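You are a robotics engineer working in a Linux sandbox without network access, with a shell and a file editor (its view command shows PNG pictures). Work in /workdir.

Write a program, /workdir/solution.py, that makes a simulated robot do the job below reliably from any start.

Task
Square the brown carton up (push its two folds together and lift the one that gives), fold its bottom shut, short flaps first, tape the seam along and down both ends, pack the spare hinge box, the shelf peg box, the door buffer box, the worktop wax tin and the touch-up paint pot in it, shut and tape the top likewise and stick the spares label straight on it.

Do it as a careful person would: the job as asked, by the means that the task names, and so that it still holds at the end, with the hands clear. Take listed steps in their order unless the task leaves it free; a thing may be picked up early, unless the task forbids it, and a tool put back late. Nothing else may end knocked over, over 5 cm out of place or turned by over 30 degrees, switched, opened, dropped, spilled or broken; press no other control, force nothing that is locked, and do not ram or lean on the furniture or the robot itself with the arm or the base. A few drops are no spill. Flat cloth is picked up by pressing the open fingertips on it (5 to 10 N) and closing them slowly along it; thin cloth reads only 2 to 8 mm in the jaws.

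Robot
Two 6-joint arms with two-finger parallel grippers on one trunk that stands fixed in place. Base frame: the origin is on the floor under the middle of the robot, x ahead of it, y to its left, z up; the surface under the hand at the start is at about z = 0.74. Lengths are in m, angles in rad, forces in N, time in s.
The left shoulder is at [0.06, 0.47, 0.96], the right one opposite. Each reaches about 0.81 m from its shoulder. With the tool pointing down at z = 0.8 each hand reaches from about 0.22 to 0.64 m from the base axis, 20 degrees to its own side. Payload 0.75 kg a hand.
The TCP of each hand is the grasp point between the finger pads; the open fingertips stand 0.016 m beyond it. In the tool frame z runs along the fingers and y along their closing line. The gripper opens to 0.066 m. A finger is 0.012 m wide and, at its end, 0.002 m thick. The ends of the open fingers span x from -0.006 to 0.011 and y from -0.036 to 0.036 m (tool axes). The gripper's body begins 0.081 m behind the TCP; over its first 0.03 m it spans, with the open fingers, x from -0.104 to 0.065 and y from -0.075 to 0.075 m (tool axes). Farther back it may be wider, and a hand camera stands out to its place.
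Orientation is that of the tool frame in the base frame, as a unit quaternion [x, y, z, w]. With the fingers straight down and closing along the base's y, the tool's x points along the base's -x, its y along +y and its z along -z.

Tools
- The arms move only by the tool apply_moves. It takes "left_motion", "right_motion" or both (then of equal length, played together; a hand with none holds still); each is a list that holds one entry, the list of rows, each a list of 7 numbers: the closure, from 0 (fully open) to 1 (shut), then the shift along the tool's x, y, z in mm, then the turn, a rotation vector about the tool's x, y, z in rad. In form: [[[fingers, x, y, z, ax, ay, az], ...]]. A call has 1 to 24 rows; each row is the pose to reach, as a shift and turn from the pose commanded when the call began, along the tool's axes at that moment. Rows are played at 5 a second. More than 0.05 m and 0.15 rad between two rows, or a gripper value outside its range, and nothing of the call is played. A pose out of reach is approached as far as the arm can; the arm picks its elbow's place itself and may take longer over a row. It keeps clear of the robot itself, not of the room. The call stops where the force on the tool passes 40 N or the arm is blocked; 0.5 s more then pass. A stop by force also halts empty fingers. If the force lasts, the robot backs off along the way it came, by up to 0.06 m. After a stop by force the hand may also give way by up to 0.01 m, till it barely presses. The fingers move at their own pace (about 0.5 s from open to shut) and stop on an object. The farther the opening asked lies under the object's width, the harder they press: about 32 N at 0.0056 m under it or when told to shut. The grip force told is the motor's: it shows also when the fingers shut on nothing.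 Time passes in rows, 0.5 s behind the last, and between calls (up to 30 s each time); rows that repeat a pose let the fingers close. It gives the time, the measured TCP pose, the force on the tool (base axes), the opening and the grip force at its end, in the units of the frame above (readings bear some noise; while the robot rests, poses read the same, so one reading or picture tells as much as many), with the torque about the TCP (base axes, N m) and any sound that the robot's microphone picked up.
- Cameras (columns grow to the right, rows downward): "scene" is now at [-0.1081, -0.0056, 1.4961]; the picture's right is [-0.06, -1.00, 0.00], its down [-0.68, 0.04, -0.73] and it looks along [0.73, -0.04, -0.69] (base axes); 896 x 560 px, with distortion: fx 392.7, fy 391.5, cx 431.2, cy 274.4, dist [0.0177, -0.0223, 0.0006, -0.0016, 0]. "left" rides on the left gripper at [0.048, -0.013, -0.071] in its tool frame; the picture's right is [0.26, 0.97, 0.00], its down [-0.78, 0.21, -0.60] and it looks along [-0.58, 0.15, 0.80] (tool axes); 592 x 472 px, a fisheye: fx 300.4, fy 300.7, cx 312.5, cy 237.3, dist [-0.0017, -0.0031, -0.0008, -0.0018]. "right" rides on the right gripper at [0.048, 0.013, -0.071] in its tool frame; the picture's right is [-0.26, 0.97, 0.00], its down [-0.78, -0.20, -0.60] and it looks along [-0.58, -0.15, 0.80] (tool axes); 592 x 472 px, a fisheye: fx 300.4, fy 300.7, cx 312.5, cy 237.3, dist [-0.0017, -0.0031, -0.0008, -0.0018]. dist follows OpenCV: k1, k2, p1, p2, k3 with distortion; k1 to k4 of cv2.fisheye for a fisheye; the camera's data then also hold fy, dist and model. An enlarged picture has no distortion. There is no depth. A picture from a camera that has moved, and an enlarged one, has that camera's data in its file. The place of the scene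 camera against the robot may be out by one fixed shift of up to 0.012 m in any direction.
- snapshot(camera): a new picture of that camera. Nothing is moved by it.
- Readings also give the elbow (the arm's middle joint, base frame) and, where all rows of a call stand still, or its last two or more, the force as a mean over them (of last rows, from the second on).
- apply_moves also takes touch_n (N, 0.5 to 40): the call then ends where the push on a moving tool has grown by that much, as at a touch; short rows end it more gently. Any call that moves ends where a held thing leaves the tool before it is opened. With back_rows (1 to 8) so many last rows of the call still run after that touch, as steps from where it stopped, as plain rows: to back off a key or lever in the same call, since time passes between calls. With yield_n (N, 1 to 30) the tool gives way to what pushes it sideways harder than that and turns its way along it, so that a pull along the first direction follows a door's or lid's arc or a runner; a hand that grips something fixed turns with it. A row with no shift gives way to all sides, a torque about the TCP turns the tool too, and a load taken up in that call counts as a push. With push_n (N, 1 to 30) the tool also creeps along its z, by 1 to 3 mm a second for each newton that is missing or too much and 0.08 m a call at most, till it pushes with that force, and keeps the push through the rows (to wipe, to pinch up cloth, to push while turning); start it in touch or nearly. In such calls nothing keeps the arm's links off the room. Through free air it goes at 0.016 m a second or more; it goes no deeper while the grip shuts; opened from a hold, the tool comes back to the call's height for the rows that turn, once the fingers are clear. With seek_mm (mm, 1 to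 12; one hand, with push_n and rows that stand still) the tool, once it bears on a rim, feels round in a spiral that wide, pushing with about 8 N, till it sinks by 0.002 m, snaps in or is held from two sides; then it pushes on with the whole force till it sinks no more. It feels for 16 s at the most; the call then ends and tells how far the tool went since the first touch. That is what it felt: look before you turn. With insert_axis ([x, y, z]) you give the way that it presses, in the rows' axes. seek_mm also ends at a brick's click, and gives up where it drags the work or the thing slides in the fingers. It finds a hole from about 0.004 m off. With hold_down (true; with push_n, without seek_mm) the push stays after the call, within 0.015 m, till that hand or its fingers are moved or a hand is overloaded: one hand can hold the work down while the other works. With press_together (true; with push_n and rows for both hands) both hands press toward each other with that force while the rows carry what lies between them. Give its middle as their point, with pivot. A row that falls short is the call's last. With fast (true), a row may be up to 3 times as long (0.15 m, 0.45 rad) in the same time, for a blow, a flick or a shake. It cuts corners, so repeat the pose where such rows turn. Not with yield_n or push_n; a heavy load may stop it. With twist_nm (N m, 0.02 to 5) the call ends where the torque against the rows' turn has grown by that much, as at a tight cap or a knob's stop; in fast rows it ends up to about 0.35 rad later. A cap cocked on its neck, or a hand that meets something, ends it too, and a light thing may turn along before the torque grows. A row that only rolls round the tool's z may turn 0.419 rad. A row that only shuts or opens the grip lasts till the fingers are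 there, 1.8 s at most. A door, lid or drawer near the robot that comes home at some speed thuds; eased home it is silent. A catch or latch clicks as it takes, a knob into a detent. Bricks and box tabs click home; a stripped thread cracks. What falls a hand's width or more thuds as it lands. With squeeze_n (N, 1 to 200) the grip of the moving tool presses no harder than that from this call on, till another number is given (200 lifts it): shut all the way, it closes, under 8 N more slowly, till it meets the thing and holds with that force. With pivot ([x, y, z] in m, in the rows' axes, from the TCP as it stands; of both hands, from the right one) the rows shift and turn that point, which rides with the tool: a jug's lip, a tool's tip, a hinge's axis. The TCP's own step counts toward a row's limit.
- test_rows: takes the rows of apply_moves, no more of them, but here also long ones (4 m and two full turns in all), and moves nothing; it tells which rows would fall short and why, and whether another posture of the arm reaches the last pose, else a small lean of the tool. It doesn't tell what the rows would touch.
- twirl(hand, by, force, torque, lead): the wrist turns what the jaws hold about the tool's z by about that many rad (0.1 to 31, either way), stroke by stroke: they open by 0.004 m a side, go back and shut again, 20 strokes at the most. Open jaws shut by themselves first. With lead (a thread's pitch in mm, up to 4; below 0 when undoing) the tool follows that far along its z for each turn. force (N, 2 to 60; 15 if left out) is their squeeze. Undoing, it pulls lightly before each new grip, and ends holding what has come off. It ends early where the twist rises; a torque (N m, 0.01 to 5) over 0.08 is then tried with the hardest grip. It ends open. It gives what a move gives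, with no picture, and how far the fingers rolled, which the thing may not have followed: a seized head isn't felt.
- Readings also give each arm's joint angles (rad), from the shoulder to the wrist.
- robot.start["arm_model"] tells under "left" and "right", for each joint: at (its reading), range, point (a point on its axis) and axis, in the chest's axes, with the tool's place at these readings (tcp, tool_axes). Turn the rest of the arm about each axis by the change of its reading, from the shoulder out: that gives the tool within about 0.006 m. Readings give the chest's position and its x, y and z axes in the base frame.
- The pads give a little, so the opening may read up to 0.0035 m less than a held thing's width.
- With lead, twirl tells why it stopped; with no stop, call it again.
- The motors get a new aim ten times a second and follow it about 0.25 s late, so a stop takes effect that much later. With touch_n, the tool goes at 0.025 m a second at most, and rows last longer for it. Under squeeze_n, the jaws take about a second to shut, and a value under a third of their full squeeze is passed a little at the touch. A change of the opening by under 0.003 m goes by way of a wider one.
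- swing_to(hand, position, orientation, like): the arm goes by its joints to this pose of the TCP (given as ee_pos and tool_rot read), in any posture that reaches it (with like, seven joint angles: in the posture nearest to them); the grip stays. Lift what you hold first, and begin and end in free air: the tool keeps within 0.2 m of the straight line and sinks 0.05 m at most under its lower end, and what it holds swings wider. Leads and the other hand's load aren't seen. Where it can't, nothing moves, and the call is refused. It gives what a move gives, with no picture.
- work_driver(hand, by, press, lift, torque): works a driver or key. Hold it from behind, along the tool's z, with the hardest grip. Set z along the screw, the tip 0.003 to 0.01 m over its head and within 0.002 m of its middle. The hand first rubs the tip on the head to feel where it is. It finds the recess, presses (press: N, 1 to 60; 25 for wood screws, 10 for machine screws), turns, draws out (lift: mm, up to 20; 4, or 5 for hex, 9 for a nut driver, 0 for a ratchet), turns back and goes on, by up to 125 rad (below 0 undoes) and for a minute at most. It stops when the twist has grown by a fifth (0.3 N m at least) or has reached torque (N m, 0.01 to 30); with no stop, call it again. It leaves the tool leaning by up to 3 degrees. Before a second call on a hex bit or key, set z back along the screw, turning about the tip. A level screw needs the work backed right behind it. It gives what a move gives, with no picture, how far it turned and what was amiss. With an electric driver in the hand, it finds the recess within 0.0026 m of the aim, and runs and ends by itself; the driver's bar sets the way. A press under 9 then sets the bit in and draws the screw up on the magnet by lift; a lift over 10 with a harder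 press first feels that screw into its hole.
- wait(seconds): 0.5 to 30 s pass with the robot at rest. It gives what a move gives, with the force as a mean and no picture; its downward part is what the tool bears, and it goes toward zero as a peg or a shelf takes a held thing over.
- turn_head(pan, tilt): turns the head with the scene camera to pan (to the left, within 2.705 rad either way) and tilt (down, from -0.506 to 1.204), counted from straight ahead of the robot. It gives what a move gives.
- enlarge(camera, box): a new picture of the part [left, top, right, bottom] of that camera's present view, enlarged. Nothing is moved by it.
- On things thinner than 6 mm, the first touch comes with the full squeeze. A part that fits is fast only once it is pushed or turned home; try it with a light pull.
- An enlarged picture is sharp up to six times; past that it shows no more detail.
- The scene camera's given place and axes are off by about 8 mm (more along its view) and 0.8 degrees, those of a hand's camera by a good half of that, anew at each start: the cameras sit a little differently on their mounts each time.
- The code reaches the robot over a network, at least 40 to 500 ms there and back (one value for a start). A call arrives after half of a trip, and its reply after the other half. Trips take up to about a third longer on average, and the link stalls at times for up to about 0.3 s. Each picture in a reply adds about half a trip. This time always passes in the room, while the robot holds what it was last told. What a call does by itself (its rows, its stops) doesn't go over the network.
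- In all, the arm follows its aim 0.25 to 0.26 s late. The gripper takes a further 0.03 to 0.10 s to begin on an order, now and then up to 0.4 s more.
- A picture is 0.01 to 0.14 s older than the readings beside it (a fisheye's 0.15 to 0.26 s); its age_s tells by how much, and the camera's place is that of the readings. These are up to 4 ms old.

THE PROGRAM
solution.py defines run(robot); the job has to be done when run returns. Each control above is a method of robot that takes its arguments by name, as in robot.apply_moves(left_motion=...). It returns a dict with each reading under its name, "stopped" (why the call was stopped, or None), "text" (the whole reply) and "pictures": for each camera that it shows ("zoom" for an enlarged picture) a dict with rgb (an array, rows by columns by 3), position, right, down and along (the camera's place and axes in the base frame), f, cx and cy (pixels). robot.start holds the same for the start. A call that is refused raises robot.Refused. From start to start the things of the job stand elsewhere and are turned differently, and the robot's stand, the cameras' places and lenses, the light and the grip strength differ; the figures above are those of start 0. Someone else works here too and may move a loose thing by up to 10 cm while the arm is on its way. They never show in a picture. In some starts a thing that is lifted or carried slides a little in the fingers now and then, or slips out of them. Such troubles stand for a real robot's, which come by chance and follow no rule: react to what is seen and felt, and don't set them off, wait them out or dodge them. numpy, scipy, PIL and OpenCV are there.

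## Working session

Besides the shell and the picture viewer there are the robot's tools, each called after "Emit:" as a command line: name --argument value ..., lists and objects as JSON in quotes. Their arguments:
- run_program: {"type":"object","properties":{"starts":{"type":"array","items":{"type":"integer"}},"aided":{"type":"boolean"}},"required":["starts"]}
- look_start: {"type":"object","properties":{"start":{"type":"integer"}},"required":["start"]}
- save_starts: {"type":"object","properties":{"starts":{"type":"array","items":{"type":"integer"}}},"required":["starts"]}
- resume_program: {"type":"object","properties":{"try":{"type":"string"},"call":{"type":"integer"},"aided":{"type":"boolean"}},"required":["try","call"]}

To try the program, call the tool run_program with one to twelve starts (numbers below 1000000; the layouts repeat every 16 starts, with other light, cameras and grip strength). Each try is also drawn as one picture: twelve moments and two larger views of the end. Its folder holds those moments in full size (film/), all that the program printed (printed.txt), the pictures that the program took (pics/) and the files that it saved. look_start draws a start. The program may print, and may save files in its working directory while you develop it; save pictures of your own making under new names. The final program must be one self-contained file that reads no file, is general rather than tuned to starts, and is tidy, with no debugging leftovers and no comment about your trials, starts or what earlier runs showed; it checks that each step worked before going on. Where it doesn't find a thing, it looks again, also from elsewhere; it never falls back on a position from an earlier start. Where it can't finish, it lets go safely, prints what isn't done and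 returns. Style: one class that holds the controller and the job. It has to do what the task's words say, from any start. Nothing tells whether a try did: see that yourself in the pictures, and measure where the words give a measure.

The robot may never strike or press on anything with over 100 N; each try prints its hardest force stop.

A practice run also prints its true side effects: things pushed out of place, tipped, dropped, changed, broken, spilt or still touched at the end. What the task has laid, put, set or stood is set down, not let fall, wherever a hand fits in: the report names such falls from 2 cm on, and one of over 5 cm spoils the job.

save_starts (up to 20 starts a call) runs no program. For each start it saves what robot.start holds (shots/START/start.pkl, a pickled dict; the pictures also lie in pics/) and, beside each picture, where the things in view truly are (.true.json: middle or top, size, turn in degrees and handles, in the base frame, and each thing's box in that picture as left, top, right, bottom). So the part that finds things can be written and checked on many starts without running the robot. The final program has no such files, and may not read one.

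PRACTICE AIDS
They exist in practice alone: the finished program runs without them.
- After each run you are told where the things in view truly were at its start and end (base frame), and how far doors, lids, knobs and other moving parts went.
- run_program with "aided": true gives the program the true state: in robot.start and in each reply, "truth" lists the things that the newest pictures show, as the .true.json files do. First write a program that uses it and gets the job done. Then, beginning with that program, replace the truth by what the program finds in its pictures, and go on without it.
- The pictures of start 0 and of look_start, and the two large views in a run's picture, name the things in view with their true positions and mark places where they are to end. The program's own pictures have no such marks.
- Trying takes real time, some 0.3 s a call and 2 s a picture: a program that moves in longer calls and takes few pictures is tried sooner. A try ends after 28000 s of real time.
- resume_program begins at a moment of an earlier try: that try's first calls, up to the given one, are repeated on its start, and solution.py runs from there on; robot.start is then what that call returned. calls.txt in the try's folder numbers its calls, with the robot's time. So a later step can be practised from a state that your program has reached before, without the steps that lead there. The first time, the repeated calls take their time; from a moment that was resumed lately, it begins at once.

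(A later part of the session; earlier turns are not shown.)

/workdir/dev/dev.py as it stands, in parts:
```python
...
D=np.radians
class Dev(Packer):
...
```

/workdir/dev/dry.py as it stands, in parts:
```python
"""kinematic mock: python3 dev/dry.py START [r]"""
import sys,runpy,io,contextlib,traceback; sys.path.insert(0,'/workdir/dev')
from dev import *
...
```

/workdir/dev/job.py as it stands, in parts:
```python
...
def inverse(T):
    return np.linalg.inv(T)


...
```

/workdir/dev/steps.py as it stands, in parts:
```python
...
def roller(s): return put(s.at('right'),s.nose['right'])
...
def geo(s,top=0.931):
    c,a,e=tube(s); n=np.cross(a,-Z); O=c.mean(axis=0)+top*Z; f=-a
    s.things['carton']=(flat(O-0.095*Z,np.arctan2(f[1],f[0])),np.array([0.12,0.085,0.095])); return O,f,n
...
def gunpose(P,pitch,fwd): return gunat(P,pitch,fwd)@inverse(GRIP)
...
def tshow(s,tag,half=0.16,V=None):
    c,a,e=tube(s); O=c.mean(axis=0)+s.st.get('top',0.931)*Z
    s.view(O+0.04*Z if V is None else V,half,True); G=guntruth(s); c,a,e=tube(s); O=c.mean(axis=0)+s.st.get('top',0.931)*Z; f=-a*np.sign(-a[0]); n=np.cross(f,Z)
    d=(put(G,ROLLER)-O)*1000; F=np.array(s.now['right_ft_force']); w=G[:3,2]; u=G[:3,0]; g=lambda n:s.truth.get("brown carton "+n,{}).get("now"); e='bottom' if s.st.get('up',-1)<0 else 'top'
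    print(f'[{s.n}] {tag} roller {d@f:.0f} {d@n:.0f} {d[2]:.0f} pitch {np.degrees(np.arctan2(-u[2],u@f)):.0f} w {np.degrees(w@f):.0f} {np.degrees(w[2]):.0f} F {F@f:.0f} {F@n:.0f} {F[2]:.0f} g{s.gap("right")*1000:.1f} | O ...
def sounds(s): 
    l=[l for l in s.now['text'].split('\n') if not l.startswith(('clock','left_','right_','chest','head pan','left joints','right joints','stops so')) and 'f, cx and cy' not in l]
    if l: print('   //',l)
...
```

```bash
cd /workdir; python3 dev/mont.py last -4 4 450
```

```text
/workdir/runs/062_start13 4 (1800, 282)
```

View /workdir/tmp/m.png

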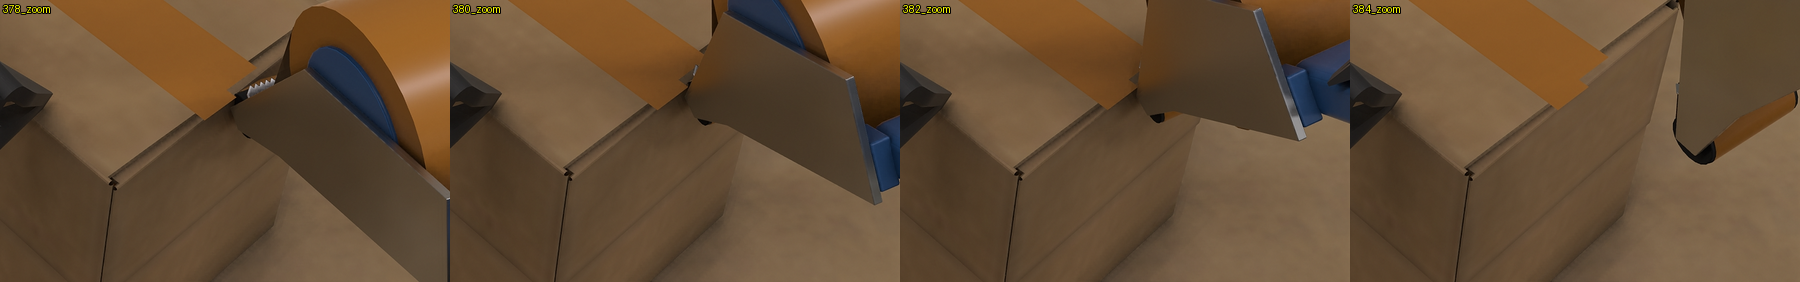

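```bash
cd /workdir; cat > solution.py <<'E'
import sys; sys.path.insert(0,'/workdir/dev')
from steps import *
def run(robot):
    s=Dev(robot,('058',302)); O,f,n=geo(s)
    g=lambda x,h,p: gunpose(O+x*f+h*Z,D(p),f)@inverse(s.st['held'])
    def rep(k):
        sounds(s); l=s.lag('right')*1000; r=(roller(s)-put(s.aim['right'],s.nose['right']))*1000; print(f'     lag {l@f:.1f} {l[2]:.1f} nose {r@f:.1f} {r[2]:.1f}'); tshow(s,k,0.1,O-0.12*f-0.02*Z)
    for x,h in ((-0.132,-0.018),(-0.127,-0.016),(-0.122,-0.014),(-0.117,-0.012),(-0.117,-0.022),(-0.117,-0.032),(-0.117,-0.045),(-0.117,-0.06)):
        s.go('right',g(x,h,26),step=0.005,turn=0.04,push=5*f); rep(x)
    s.go('right',g(-0.124,-0.06,40),step=0.005,turn=0.04,push=5*f); rep('cut')
    s.go('right',g(-0.13,-0.06,49),step=0.005,turn=0.04,push=5*f); rep('cut')
    s.go('right',[g(-0.165,-0.055,49),g(-0.17,0.07,50)],step=0.012); rep('off')
E
python3 dev/dry.py 13 r 2>&1 | tail -8
```

```text
dry ok 324 0.2 s
```

Emit:
resume_program --try "058_start13" --call 302 --aided true

```text
start 13: the program ran to its end; ended at 671 s after 22 calls; force stops 0; side effects: spares carton front bottom is still touched; spares gun is still touched; picture: runs/063_start13/film.png
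truly, at the start (base frame, m): brown carton middle [0.487, -0.142, 0.742], turned -112.0 degrees; spare hinge box middle [0.392, 0.192, 0.757], turned 100.0 degrees; brown carton inside top [0.445, -0.126, 0.828], turned -112.0 degrees; shelf peg box middle [0.338, 0.027, 0.753], turned -52.0 degrees; door buffer box middle [0.494, 0.179, 0.755], turned -62.0 degrees; worktop wax tin middle [0.37, 0.286, 0.753], turned -118.0 degrees; touch-up paint pot middle [0.48, 0.069, 0.765], turned -167.0 degrees; spares label middle [0.609, 0.121, 0.815], turned -94.0 degrees; brown carton left bottom flap middle [0.416, -0.076, 0.749], turned to 0.0 degrees (shut 90.0, open 0.0); brown carton front bottom flap middle [0.399, -0.107, 0.742], turned to 0.0 degrees (shut 90.0, open 0.0); brown carton back bottom flap middle [0.337, -0.265, 0.752], turned to 0.0 degrees (shut 90.0, open 0.0); brown carton left wall middle [0.499, -0.109, 0.749], turned to 2.0 degrees (shut 90.0, open 0.0); label feeder middle [0.635, 0.119, 0.777], turned -94.0 degrees; brown carton back wall middle [0.424, -0.3, 0.752], turned to 178.0 degrees (shut 90.0, open 0.0); brown carton left top flap middle [0.583, -0.143, 0.749], turned to 0.0 degrees (shut 90.0, open 0.0); brown carton front top flap middle [0.574, -0.177, 0.742], turned to 0.0 degrees (shut 90.0, open 0.0)
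truly, at the end (base frame, m): brown carton middle [0.417, -0.079, 0.876], turned -150.0 degrees; spare hinge box middle [0.392, 0.192, 0.757], turned 100.0 degrees; brown carton inside top [0.46, -0.154, 0.921], turned -150.0 degrees; shelf peg box middle [0.338, 0.027, 0.753], turned -52.0 degrees; door buffer box middle [0.494, 0.179, 0.755], turned -62.0 degrees; worktop wax tin middle [0.37, 0.286, 0.753], turned -118.0 degrees; touch-up paint pot middle [0.479, 0.074, 0.765], turned -164.0 degrees; spares label middle [0.609, 0.121, 0.815], turned -94.0 degrees; brown carton front bottom flap middle [0.438, -0.116, 0.927], turned to 90.3 degrees (shut 90.0, open 0.0); brown carton right bottom flap middle [0.394, -0.19, 0.923], turned to 90.0 degrees (shut 90.0, open 0.0); blue tape gun middle [0.267, -0.275, 1.127], turned 20.0 degrees; brown carton back bottom flap middle [0.488, -0.188, 0.927], turned to 90.1 degrees (shut 90.0, open 0.0); brown carton right wall middle [0.358, -0.213, 0.876], turned to 92.1 degrees (shut 90.0, open 0.0); brown carton front top flap middle [0.419, -0.082, 0.782], turned to 5.1 degrees (shut 90.0, open 0.0); brown carton left wall middle [0.568, -0.091, 0.876], turned to 92.1 degrees (shut 90.0, open 0.0); brown carton back wall middle [0.509, -0.226, 0.876], turned to 87.9 degrees (shut 90.0, open 0.0)
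truly, parts that move: brown carton left bottom flap turns from 90 (shut) to 0 (open) degrees: 0 at the start, 0 to 0 on the way, 0 at the end; brown carton front bottom flap turns from 90 (shut) to 0 (open) degrees: 0 at the start, 0 to 90.3 on the way, 90.3 at the end; brown carton back bottom flap turns from 90 (shut) to 0 (open) degrees: 0 at the start, 0 to 90.2 on the way, 90.1 at the end; brown carton left wall turns from 90 (shut) to 0 (open) degrees: 2 at the start, 2 to 92.1 on the way, 92.1 at the end; brown carton back wall turns from 90 (shut) to 0 (open) degrees: 178 at the start, 87.9 to 178 on the way, 87.9 at the end; brown carton left top flap turns from 90 (shut) to 0 (open) degrees: 0 at the start, 0 to 0 on the way, 0 at the end; brown carton front top flap turns from 90 (shut) to 0 (open) degrees: 0 at the start, 0 to 5.2 on the way, 5.1 at the end; brown carton right bottom flap turns from 90 (shut) to 0 (open) degrees: 90 at the start, 90 to 90 on the way, 90 at the end
     lag 1.8 5.4 nose 4.4 9.5
[304] -0.132 roller -138 -5 -24 pitch 29 w 0 -1 F -1 -1 -2 g22.3 | O [ 0.461 -0.152] 30 F90.3 B90.2 []
     lag 3.1 1.8 nose 3.4 2.5
[306] -0.127 roller -137 -7 -33 pitch 31 w 1 -1 F -2 1 -6 g23.0 | O [ 0.461 -0.152] 30 F90.3 B90.2 []
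   // ['heard: rip']
     lag 1.6 2.6 nose 1.6 2.7
[308] -0.122 roller -137 -7 -35 pitch 32 w -0 -2 F -6 1 -3 g23.3 | O [ 0.461 -0.152] 30 F90.3 B90.2 []
     lag 0.5 2.6 nose 0.5 2.5
[310] -0.117 roller -139 -8 -39 pitch 34 w -5 -7 F -9 -0 -3 g24.1 | O [ 0.462 -0.151] 30 F90.3 B90.2 []
   // ['heard: rip']
     lag 1.4 3.3 nose 1.6 3.6
[312] -0.117 roller -139 -3 -48 pitch 34 w -6 -7 F -7 0 -1 g24.2 | O [ 0.462 -0.151] 30 F90.3 B90.2 []
     lag 1.5 3.3 nose 1.7 3.6
[314] -0.117 roller -139 -5 -57 pitch 34 w -7 -8 F -6 2 0 g24.2 | O [ 0.462 -0.151] 30 F90.3 B90.1 []
     lag 1.2 3.3 nose 1.7 4.0
[316] -0.117 roller -139 -5 -70 pitch 34 w -7 -8 F -1 0 -2 g24.6 | O [ 0.462 -0.151] 30 F90.3 B90.1 []
     lag 1.9 3.0 nose 2.3 3.5
[318] -0.117 roller -139 -4 -86 pitch 34 w -7 -8 F -6 -0 0 g24.7 | O [ 0.462 -0.151] 30 F90.3 B90.1 []
     lag 4.7 4.2 nose 7.5 6.9
[320] cut roller -146 6 -77 pitch 47 w -10 -5 F -1 -0 -6 g24.7 | O [ 0.462 -0.151] 30 F90.3 B90.1 []
     lag 6.3 5.0 nose 12.2 9.0
[322] cut roller -152 10 -71 pitch 56 w -9 -2 F -1 1 -6 g24.6 | O [ 0.462 -0.151] 30 F90.3 B90.1 []
   // ['heard: snap']
     lag 3.6 -2.4 nose 2.8 -2.9
[324] off roller -200 11 49 pitch 59 w -9 -2 F -1 -0 -6 g24.3 | O [ 0.462 -0.151] 30 F90.3 B90.1 []
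```

```bash
cd /workdir; python3 dev/mont.py last -8 4 450
```

```text
/workdir/runs/063_start13 8 (1800, 564)
```

View /workdir/tmp/m.png

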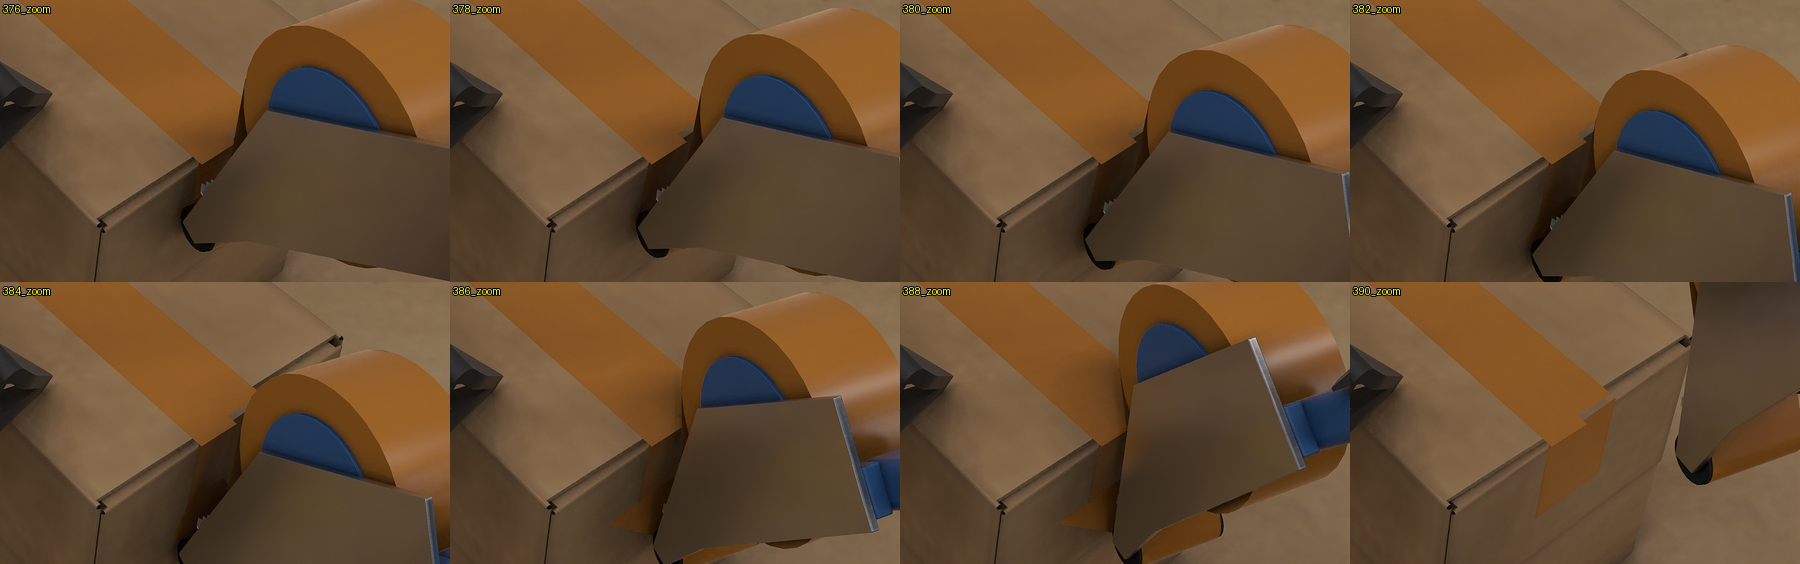

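```bash
cd /workdir; ls; ls dev src; wc -l src/* dev/*.py; cat src/00_head.py src/10_geom.py
```

```text
dev
pics
runs
shots
solution.py
src
start0
tmp
dev:
__pycache__
base.py
box.py
build.py
ctl.py
dev.py
dry.py
gun.py
job.py
kin.py
lag.py
lag2.py
layouts.py
mont.py
p
rect.py
scan1.py
scan2.py
steps.py

src:
00_head.py
10_geom.py
30_motion.py
   23 src/00_head.py
  186 src/10_geom.py
  200 src/30_motion.py
  168 dev/base.py
    8 dev/box.py
    4 dev/build.py
  136 dev/ctl.py
   69 dev/dev.py
   41 dev/dry.py
   19 dev/gun.py
  408 dev/job.py
   47 dev/kin.py
   23 dev/lag.py
   35 dev/lag2.py
   26 dev/layouts.py
   21 dev/mont.py
   13 dev/rect.py
   11 dev/scan1.py
   17 dev/scan2.py
  133 dev/steps.py
 1588 total
"""Squares, shuts, tapes, packs and labels a folding carton with two arms."""
import re

import cv2
import numpy as np
from scipy import ndimage
from scipy.optimize import least_squares
from scipy.spatial.transform import Rotation

X, Y, Z = np.eye(3)
HANDS = ("left", "right")
rad = np.radians

# The arms: shoulders, links, joint ranges, and how far each joint trails its aim.
SHOULDER = {"left": np.array([0.06, 0.47, 0.96]), "right": np.array([0.06, -0.47, 0.96])}
UPPER, CRANK, FORE, HAND = np.hypot(0.3, 0.06), np.arctan2(0.06, 0.3), 0.3, 0.2
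Q_MIN = np.array([-3.054, -1.815, 0.035, -3.054, -1.832, -3.054])
Q_MAX = np.array([3.054, 1.221, 3.106, 3.054, 2.199, 3.054])
FRICTION = np.array([0.005, 0.0098, 0.0088, 0.0036, 0.0032, 0.006])
GIVE = np.array([0.003, 0.003, 0.0065, 0.011, 0.012, 0.04])
FLANGE = np.array([[0.0, 0, 1], [0, 1, 0], [-1, 0, 0]])
TIP, JAW, TABLE = 0.016, 0.066, 0.74


class Trouble(Exception):
    """A step did not work."""


class Slip(Trouble):
    """What a hand held has left it."""


# ---- poses (4 x 4 matrices) ----

def unit(v):
    return np.asarray(v, float) / np.linalg.norm(v)


def heading(yaw):
    return np.array([np.cos(yaw), np.sin(yaw), 0.0])


def wrap(angle, period=2 * np.pi):
    return (angle + period / 2) % period - period / 2


def pose(place, axes=np.eye(3)):
    T = np.eye(4)
    T[:3, :3], T[:3, 3] = axes, place
    return T


def flat(place, yaw):
    return pose(place, Rotation.from_rotvec(yaw * Z).as_matrix())


def yaw_of(T):
    return np.arctan2(T[1, 0], T[0, 0])


def tool(place, fingers, closing):
    """The tool with its TCP at place, from the way the fingers point and close."""
    z = unit(fingers)
    y = unit(closing - z * (closing @ z))
    return pose(place, np.column_stack([np.cross(y, z), y, z]))


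def tip(place, fingers, closing, side=0.0):
    """Likewise with the fingertips at place, or the one that stands side off the middle."""
    return along(tool(place, fingers, closing), [0, side, -TIP])


def shift(T, by):
    return pose(T[:3, 3] + by, T[:3, :3])


def along(T, by):
    return shift(T, T[:3, :3] @ np.asarray(by, float))


def turned(T, axis, angle, about):
    R = Rotation.from_rotvec(axis * angle).as_matrix()
    return pose(about + R @ (T[:3, 3] - about), R @ T[:3, :3])


def put(T, points):
    return np.asarray(points, float) @ T[:3, :3].T + T[:3, 3]


def inverse(T):
    return np.linalg.inv(T)


def turn_between(A, B):
    return Rotation.from_matrix(B[:3, :3] @ A[:3, :3].T).as_rotvec()


def between(A, B, t):
    R = Rotation.from_rotvec(turn_between(A, B) * t).as_matrix()
    return pose(A[:3, 3] * (1 - t) + B[:3, 3] * t, R @ A[:3, :3])


def steps(A, B, step, turn):
    far = np.linalg.norm(A[:3, 3] - B[:3, 3]) / step
    return max(1, int(np.ceil(max(far, np.linalg.norm(turn_between(A, B)) / turn) - 1e-6)))


def box_distance(T, half, points):
    out = np.abs((points - T[:3, 3]) @ T[:3, :3]) - half
    return np.linalg.norm(np.maximum(out, 0), axis=-1) + np.minimum(out.max(axis=-1), 0)


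# ---- arm kinematics ----

def links(hand, q):
    """Elbow, wrist, forearm axes and tool axes for one or many sets of joint angles."""
    q = np.asarray(q)
    upper = Rotation.from_euler("ZY", q[..., :2]).as_matrix()
    fore = Rotation.from_euler("ZY", np.stack([q[..., 0], q[..., 1] + q[..., 2] - np.pi / 2], -1)).as_matrix()
    elbow = SHOULDER[hand] + upper @ [0.06, 0, 0.3]
    axes = fore @ Rotation.from_euler("XYX", q[..., 3:]).as_matrix() @ FLANGE
    return elbow, elbow + FORE * fore[..., 0], fore, axes


def forward(hand, q):
    _, wrist, _, axes = links(hand, q)
    return pose(wrist + HAND * axes[:, 2], axes)


def postures(hand, T):
    """The two sets of joint angles that give a tool pose; none if it is too far."""
    w = T[:3, 3] - HAND * T[:3, 2] - SHOULDER[hand]
    d = np.linalg.norm(w)
    if not 0.05 < d < UPPER + FORE - 1e-4:
        return []
    q0 = np.arctan2(w[1], w[0])
    q1 = np.arccos(w[2] / d) - np.arccos((UPPER ** 2 + d * d - FORE ** 2) / (2 * UPPER * d)) - CRANK
    q2 = np.pi - np.arccos((UPPER ** 2 + FORE ** 2 - d * d) / (2 * UPPER * FORE)) + CRANK
    c0, s0, c, s = np.cos(q0), np.sin(q0), np.sin(q1 + q2), -np.cos(q1 + q2)
    M = np.array([[c0 * c, s0 * c, -s], [-s0, c0, 0], [c0 * s, s0 * s, c]]) @ T[:3, :3] @ FLANGE.T
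    bend = np.arccos(np.clip(M[0, 0], -1, 1))
    return [np.array([q0, q1, q2, np.arctan2(k * M[1, 0], -k * M[2, 0]), k * bend,
                      np.arctan2(k * M[0, 1], k * M[0, 2])]) for k in (1, -1)]


def nearest_posture(hand, T, q):
    return min(postures(hand, T), key=lambda p: np.abs(p - q).sum(), default=None)


def leeway(q):
    """How far a posture is from the joints' ends and from the stretched arm, in rad."""
    return min((q - Q_MIN).min(), (Q_MAX - q).min(), q[2] - CRANK - 0.2)


def follow(hand, path, q):
    """The postures along a path of poses, from q on, and their least leeway."""
    track, least = [q], leeway(q)
    for A, B in zip(path, path[1:]):
        n = steps(A, B, 0.04, 0.15)
        for i in range(1, n + 1):
            q = nearest_posture(hand, between(A, B, i / n) if i < n else B, track[-1])
            if q is None:
                return -9.0, np.array(track)
            least = min(least, leeway(q), 0.9 - np.abs(q - track[-1]).max())
            track.append(q)
    return least, np.array(track)


def best_track(hand, path):
    tracks = [follow(hand, path, q) for q in postures(hand, path[0])]
    return max(tracks, key=lambda t: t[0], default=(-9.0, None))


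def levers(hand, q, point):
    """Rows that turn a force at point into the torque on each joint."""
    elbow, wrist, fore, axes = links(hand, q)
    pitch = fore[:, 1] * np.cos(q[3]) + fore[:, 2] * np.sin(q[3])
    pivots = np.array([SHOULDER[hand], SHOULDER[hand], elbow, wrist, wrist, wrist])
    return np.cross([Z, fore[:, 1], fore[:, 1], fore[:, 0], pitch, axes[:, 2]], point - pivots)


def sag(hand, q):
    """How far the arm's own weight bends each joint."""
    elbow, wrist, _, axes = links(hand, q)
    out = heading(q[0])
    e, w = (elbow - SHOULDER[hand]) @ out, (wrist - SHOULDER[hand]) @ out
    p = w + HAND * axes[:, 2] @ out
    lift = levers(hand, q, wrist + HAND * axes[:, 2])[:, 2]
    return np.array([0, 0.0195 * w + 0.022 * e + 0.0136 * p, 0.021 * (w - e) + 0.008 * (p - e),
                     -0.044 * lift[3], -0.025 * lift[4], 0])


def hand_balls(closure):
    """The gripper as balls (x, y, z, radius) in the tool frame."""
    g = JAW / 2 * (1 - closure)
    pairs = [(0.002, g + 0.002, 0.009, 0.007), (0.002, g + 0.007, -0.012, 0.012), (0, g + 0.012, -0.035, 0.018),
             (0, g + 0.014, -0.062, 0.024), (0, 0.047, -0.108, 0.031)]
    middle = [(0, 0, -0.11, 0.036), (0.05, 0, -0.08, 0.017), (-0.05, 0, -0.125, 0.022), (-0.083, 0, -0.108, 0.03),
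              (0, 0, -0.155, 0.036), (0, 0, -HAND, 0.042)]
    return np.array([(x, k * y, z, r) for x, y, z, r in pairs for k in (1, -1)] + middle)


def arm_balls(hand, q, balls):
    """Middles and radii of the arm's balls for many postures, given those that ride with the tool."""
    elbow, wrist, _, axes = links(hand, q)
    riding = wrist[:, None] + (balls[:, :3] + HAND * Z) @ axes.transpose(0, 2, 1)
    fore = elbow[:, None] + np.array([0, 0.2, 0.4, 0.6, 0.8])[:, None] * (wrist - elbow)[:, None]
    return np.concatenate([riding, fore], axis=1), np.r_[balls[:, 3], 0.055, 0.045, 0.04, 0.04, 0.04]
```

```bash
cd /workdir; cat src/30_motion.py
```

```text
class Packer:
    """The controller and the job."""

    def __init__(self, robot):
        self.robot, self.now = robot, robot.start
        self.rng = np.random.default_rng(0)
        self.aim, self.q, self.lead, self.sent, self.closure, self.load = {}, {}, {}, {}, {}, {}
        self.push, self.nose = {}, {hand: TIP * Z for hand in HANDS}
        self.things = {"trunk": (pose([-0.07, 0, 0.4]), np.array([0.265, 0.75, 0.445]))}
        for hand in HANDS:
            self.closure[hand] = 0.0
            self.settle(hand)
            self.sent[hand] = forward(hand, self.q[hand] - sag(hand, self.q[hand]))

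    # ---- readings ----

    def call(self, name, **arguments):
        reply = getattr(self.robot, name)(**arguments)
        if "left_ee_pos" in reply:
            self.now = reply
        return reply

    def at(self, hand):
        return pose(self.now[hand + "_ee_pos"], Rotation.from_quat(self.now[hand + "_tool_rot"]).as_matrix())

    def joints(self, hand):
        q = np.delete(self.now[hand + "_joint angles"], 2)
        return q * [-1, 1, 1, -1, 1, -1] if hand == "left" else q

    def gap(self, hand):
        return self.now[hand + "_finger_gap"]

    def lag(self, hand):
        return self.at(hand)[:3, 3] - self.aim[hand][:3, 3]

    def settle(self, hand):
        """Take the measured pose for the aim."""
        self.aim[hand] = self.sent[hand] = self.at(hand)
        self.q[hand], self.lead[hand], self.push[hand] = self.joints(hand), np.zeros(6), np.zeros(3)

    def true_up(self, hand):
        """In free air the tool stands at its aim; if it is far off, the record of the command is wrong."""
        if steps(self.at(hand), self.aim[hand], 0.008, 0.06) > 1:
            aim, offset = self.aim[hand], inverse(self.aim[hand]) @ self.sent[hand]
            self.settle(hand)
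            self.sent[hand] = self.sent[hand] @ offset
            self.go(hand, aim, step=0.02, turn=0.08)

    # ---- moves ----

    def command(self, hand, q, force):
        """What to send for a posture, aiming off for friction, weight and the force to be given."""
        self.lead[hand] = np.clip(self.lead[hand] + 4 * (q - self.q[hand]), -FRICTION, FRICTION)
        self.q[hand], self.aim[hand], self.push[hand] = q, forward(hand, q), force
        torque = levers(hand, q, put(self.aim[hand], self.nose[hand])) @ force
        if hand in self.load:
            weight, balls = self.load[hand]
            torque += weight * levers(hand, q, put(self.aim[hand], balls[0, :3]))[:, 2]
        return forward(hand, q + self.lead[hand] - sag(hand, q) + GIVE * torque)

    def play(self, tracks, **options):
        """Send each hand through its postures and forces, one a row."""
        poses = {hand: [self.sent[hand]] for hand in tracks}
        for row in zip(*tracks.values()):
            goals = {hand: self.command(hand, *entry) for hand, entry in zip(tracks, row)}
            n = max(steps(poses[hand][-1], T, 0.048, 0.145) for hand, T in goals.items())
            for hand, T in goals.items():
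                poses[hand] += [between(poses[hand][-1], T, i / n) for i in range(1, n + 1)]
        for first in range(1, len(poses[hand]), 24):
            for hand, sent in poses.items():
                rows = inverse(self.sent[hand]) @ np.array(sent[first:first + 24])
                options[hand + "_motion"] = [np.c_[np.full(len(rows), self.closure[hand]), 1000 * rows[:, :3, 3],
                                                   Rotation.from_matrix(rows[:, :3, :3]).as_rotvec()].tolist()]
                self.sent[hand] = sent[first + len(rows) - 1]
            reply = self.call("apply_moves", **options)
            short = [float(far) for far in re.findall(r"short by ([0-9.]+) m", reply["text"])]
            if reply["stopped"] or max(short, default=0) > 0.008:
                for hand in tracks:
                    self.settle(hand)
                why = reply["stopped"] or "out of reach"
                raise (Slip if "left the tool" in why else Trouble)("a move fell short: " + why)

    def move(self, paths, step=0.03, turn=0.1, rest=0, push=None, **options):
        """Straight moves through the poses given for each hand, the hands in step.

        push gives, for a hand, the force that it is to bear on the work with: one for all poses or one for each.
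        """
        paths = {h: [p] if isinstance(p, np.ndarray) else list(p) for h, p in paths.items()}
        forces = {h: np.broadcast_to((push or {}).get(h, 0.0), (len(p), 3)) for h, p in paths.items()}
        tracks, last = {h: [(self.q[h], self.push[h])] for h in paths}, dict(self.aim)
        for k, leg in enumerate(zip(*paths.values())):
            n = max(max(steps(last[h], T, step, turn), int(np.linalg.norm(forces[h][k] - tracks[h][-1][1]) / 3))
                    for h, T in zip(paths, leg))
            for hand, T in zip(paths, leg):
                before = tracks[hand][-1][1]
                for t in np.arange(1, n + 1) / n:
                    q = nearest_posture(hand, between(last[hand], T, t), tracks[hand][-1][0])
                    if q is None or (q < Q_MIN).any() or (q > Q_MAX).any():
                        raise Trouble(f"the {hand} hand cannot reach {T[:3, 3].round(2)}")
                    tracks[hand].append((q, before + t * (forces[hand][k] - before)))
                last[hand] = T
        self.play({h: t[1:] + t[-1:] * rest for h, t in tracks.items()}, **options)

    def go(self, hand, path, push=0.0, **options):
        self.move({hand: path}, push={hand: push}, **options)

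    def by(self, hand, offset, **options):
        self.go(hand, shift(self.aim[hand], offset), **options)

    def grip(self, closure, *hands, **options):
        self.closure.update({hand: float(closure) for hand in hands})
        self.play({hand: [(self.q[hand], self.push[hand])] * 3 for hand in hands}, **options)

    def balls(self, hand, closure=None):
        balls = hand_balls(self.closure[hand] if closure is None else closure)
        return np.vstack([balls, self.load[hand][1]]) if hand in self.load else balls

    def clearances(self, hand, track, closure=None, without=()):
        """For each posture, how far the arm and its load stay from each thing in the room."""
        points, radii = arm_balls(hand, np.atleast_2d(track), self.balls(hand, closure))
        gaps = [points[..., 2] - TABLE]
        gaps += [box_distance(*box, points) for name, box in self.things.items() if name not in without]
        other = HANDS[hand == "left"]
        if other not in without:
            others, their_radii = arm_balls(other, self.q[other][None], self.balls(other))
            gaps.append((np.linalg.norm(points[:, :, None] - others[0], axis=-1) - their_radii).min(axis=-1))
        return (np.array(gaps) - radii).min(axis=-1).T

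    def route(self, hand, goal):
        """Corners of a free way to a posture, found by growing a tree from each end."""
        start = self.q[hand]
        need = np.minimum(self.clearances(hand, [start, goal]).min(axis=0) - 0.002, 0.03)

        def free(a, b):
            track = np.linspace(a, b, int(np.abs(b - a).max() / 0.03) + 2)
            blocked = (self.clearances(hand, track) < need).any(axis=1)
            return (True, b) if not blocked.any() else (False, track[max(blocked.argmax() - 2, 0)])

        if free(start, goal)[0]:
            return [start, goal]
        low = np.maximum(np.minimum(start, goal) - 0.7, Q_MIN + 0.1)
        high = np.minimum(np.maximum(start, goal) + 0.7, Q_MAX - 0.1)
        low[2] = max(low[2], 0.5)
        trees = [[[start]], [[goal]]]
        for count in range(1500):
            target, tips = self.rng.uniform(low, high), {}
            for side in (count % 2, 1 - count % 2):
                branch = min(trees[side], key=lambda way: np.linalg.norm(way[-1] - target))
                joined, target = free(branch[-1], target)
                tips[side] = branch + [target]
                trees[side].append(tips[side])
            if joined:
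                way = tips[0] + tips[1][::-1]
                way = np.vstack([np.linspace(a, b, 4, endpoint=False) for a, b in zip(way, way[1:])] + [goal])
                corners = [0]
                while corners[-1] < len(way) - 1:
                    i = corners[-1]
                    corners.append(next((j for j in range(len(way) - 1, i, -1) if free(way[i], way[j])[0]), i + 1))
                return way[corners]
        raise Trouble(f"no free way for the {hand} hand")

    def travel(self, hand, path):
        """Go round everything to the first pose of path, in a posture that can follow the rest."""
        path = [path] if isinstance(path, np.ndarray) else path
        tracks = [follow(hand, path, q) for q in postures(hand, path[0])]
        tracks = [t for t in tracks if t[0] > 0]
        if not tracks:
            raise Trouble(f"the {hand} hand cannot reach {path[0][:3, 3].round(2)}")
        goal = max(tracks, key=lambda t: min(t[0], 0.3) - 0.02 * np.abs(t[1][0] - self.q[hand]).sum())[1][0]
        corners, track = self.route(hand, goal), []
        for a, b in zip(corners, corners[1:]):
            n = int(np.abs(b - a).max() / 0.12) + 1
            while True:
                poses = [forward(hand, q) for q in np.linspace(a, b, n + 1)]
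                if all(steps(A, B, 0.036, 0.115) == 1 for A, B in zip(poses, poses[1:])):
                    break
                n += 1 + n // 8
            track += list(np.linspace(a, b, n + 1)[1:])
        self.play({hand: [(q, np.zeros(3)) for q in track]})
        if np.abs(self.joints(hand) - goal).max() > 0.5:
            self.q[hand] = self.joints(hand)
            if follow(hand, path, self.q[hand])[0] < 0:
                raise Trouble(f"the {hand} wrist turned the other way")
        self.true_up(hand)

    def choose(self, hand, paths, closure=None, without=(), near=0.02, table=True):
        """Of many paths, listed from the most wanted on, the index of the best that the arm can follow."""
        best, most = None, -np.inf
        for i, path in enumerate(paths):
            room, track = best_track(hand, path)
            if room > 0.02:
                gap = self.clearances(hand, track, closure, without)[:, 0 if table else 1:].min()
                score = min(room, 0.3) + 30 * min(gap, near) - 0.1 * i / len(paths)
                if gap > 0 and score > most:
                    best, most = i, score
        if best is None:
            raise Trouble(f"the {hand} hand has no room near {paths[0][-1][:3, 3].round(2)}")
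        return best
```

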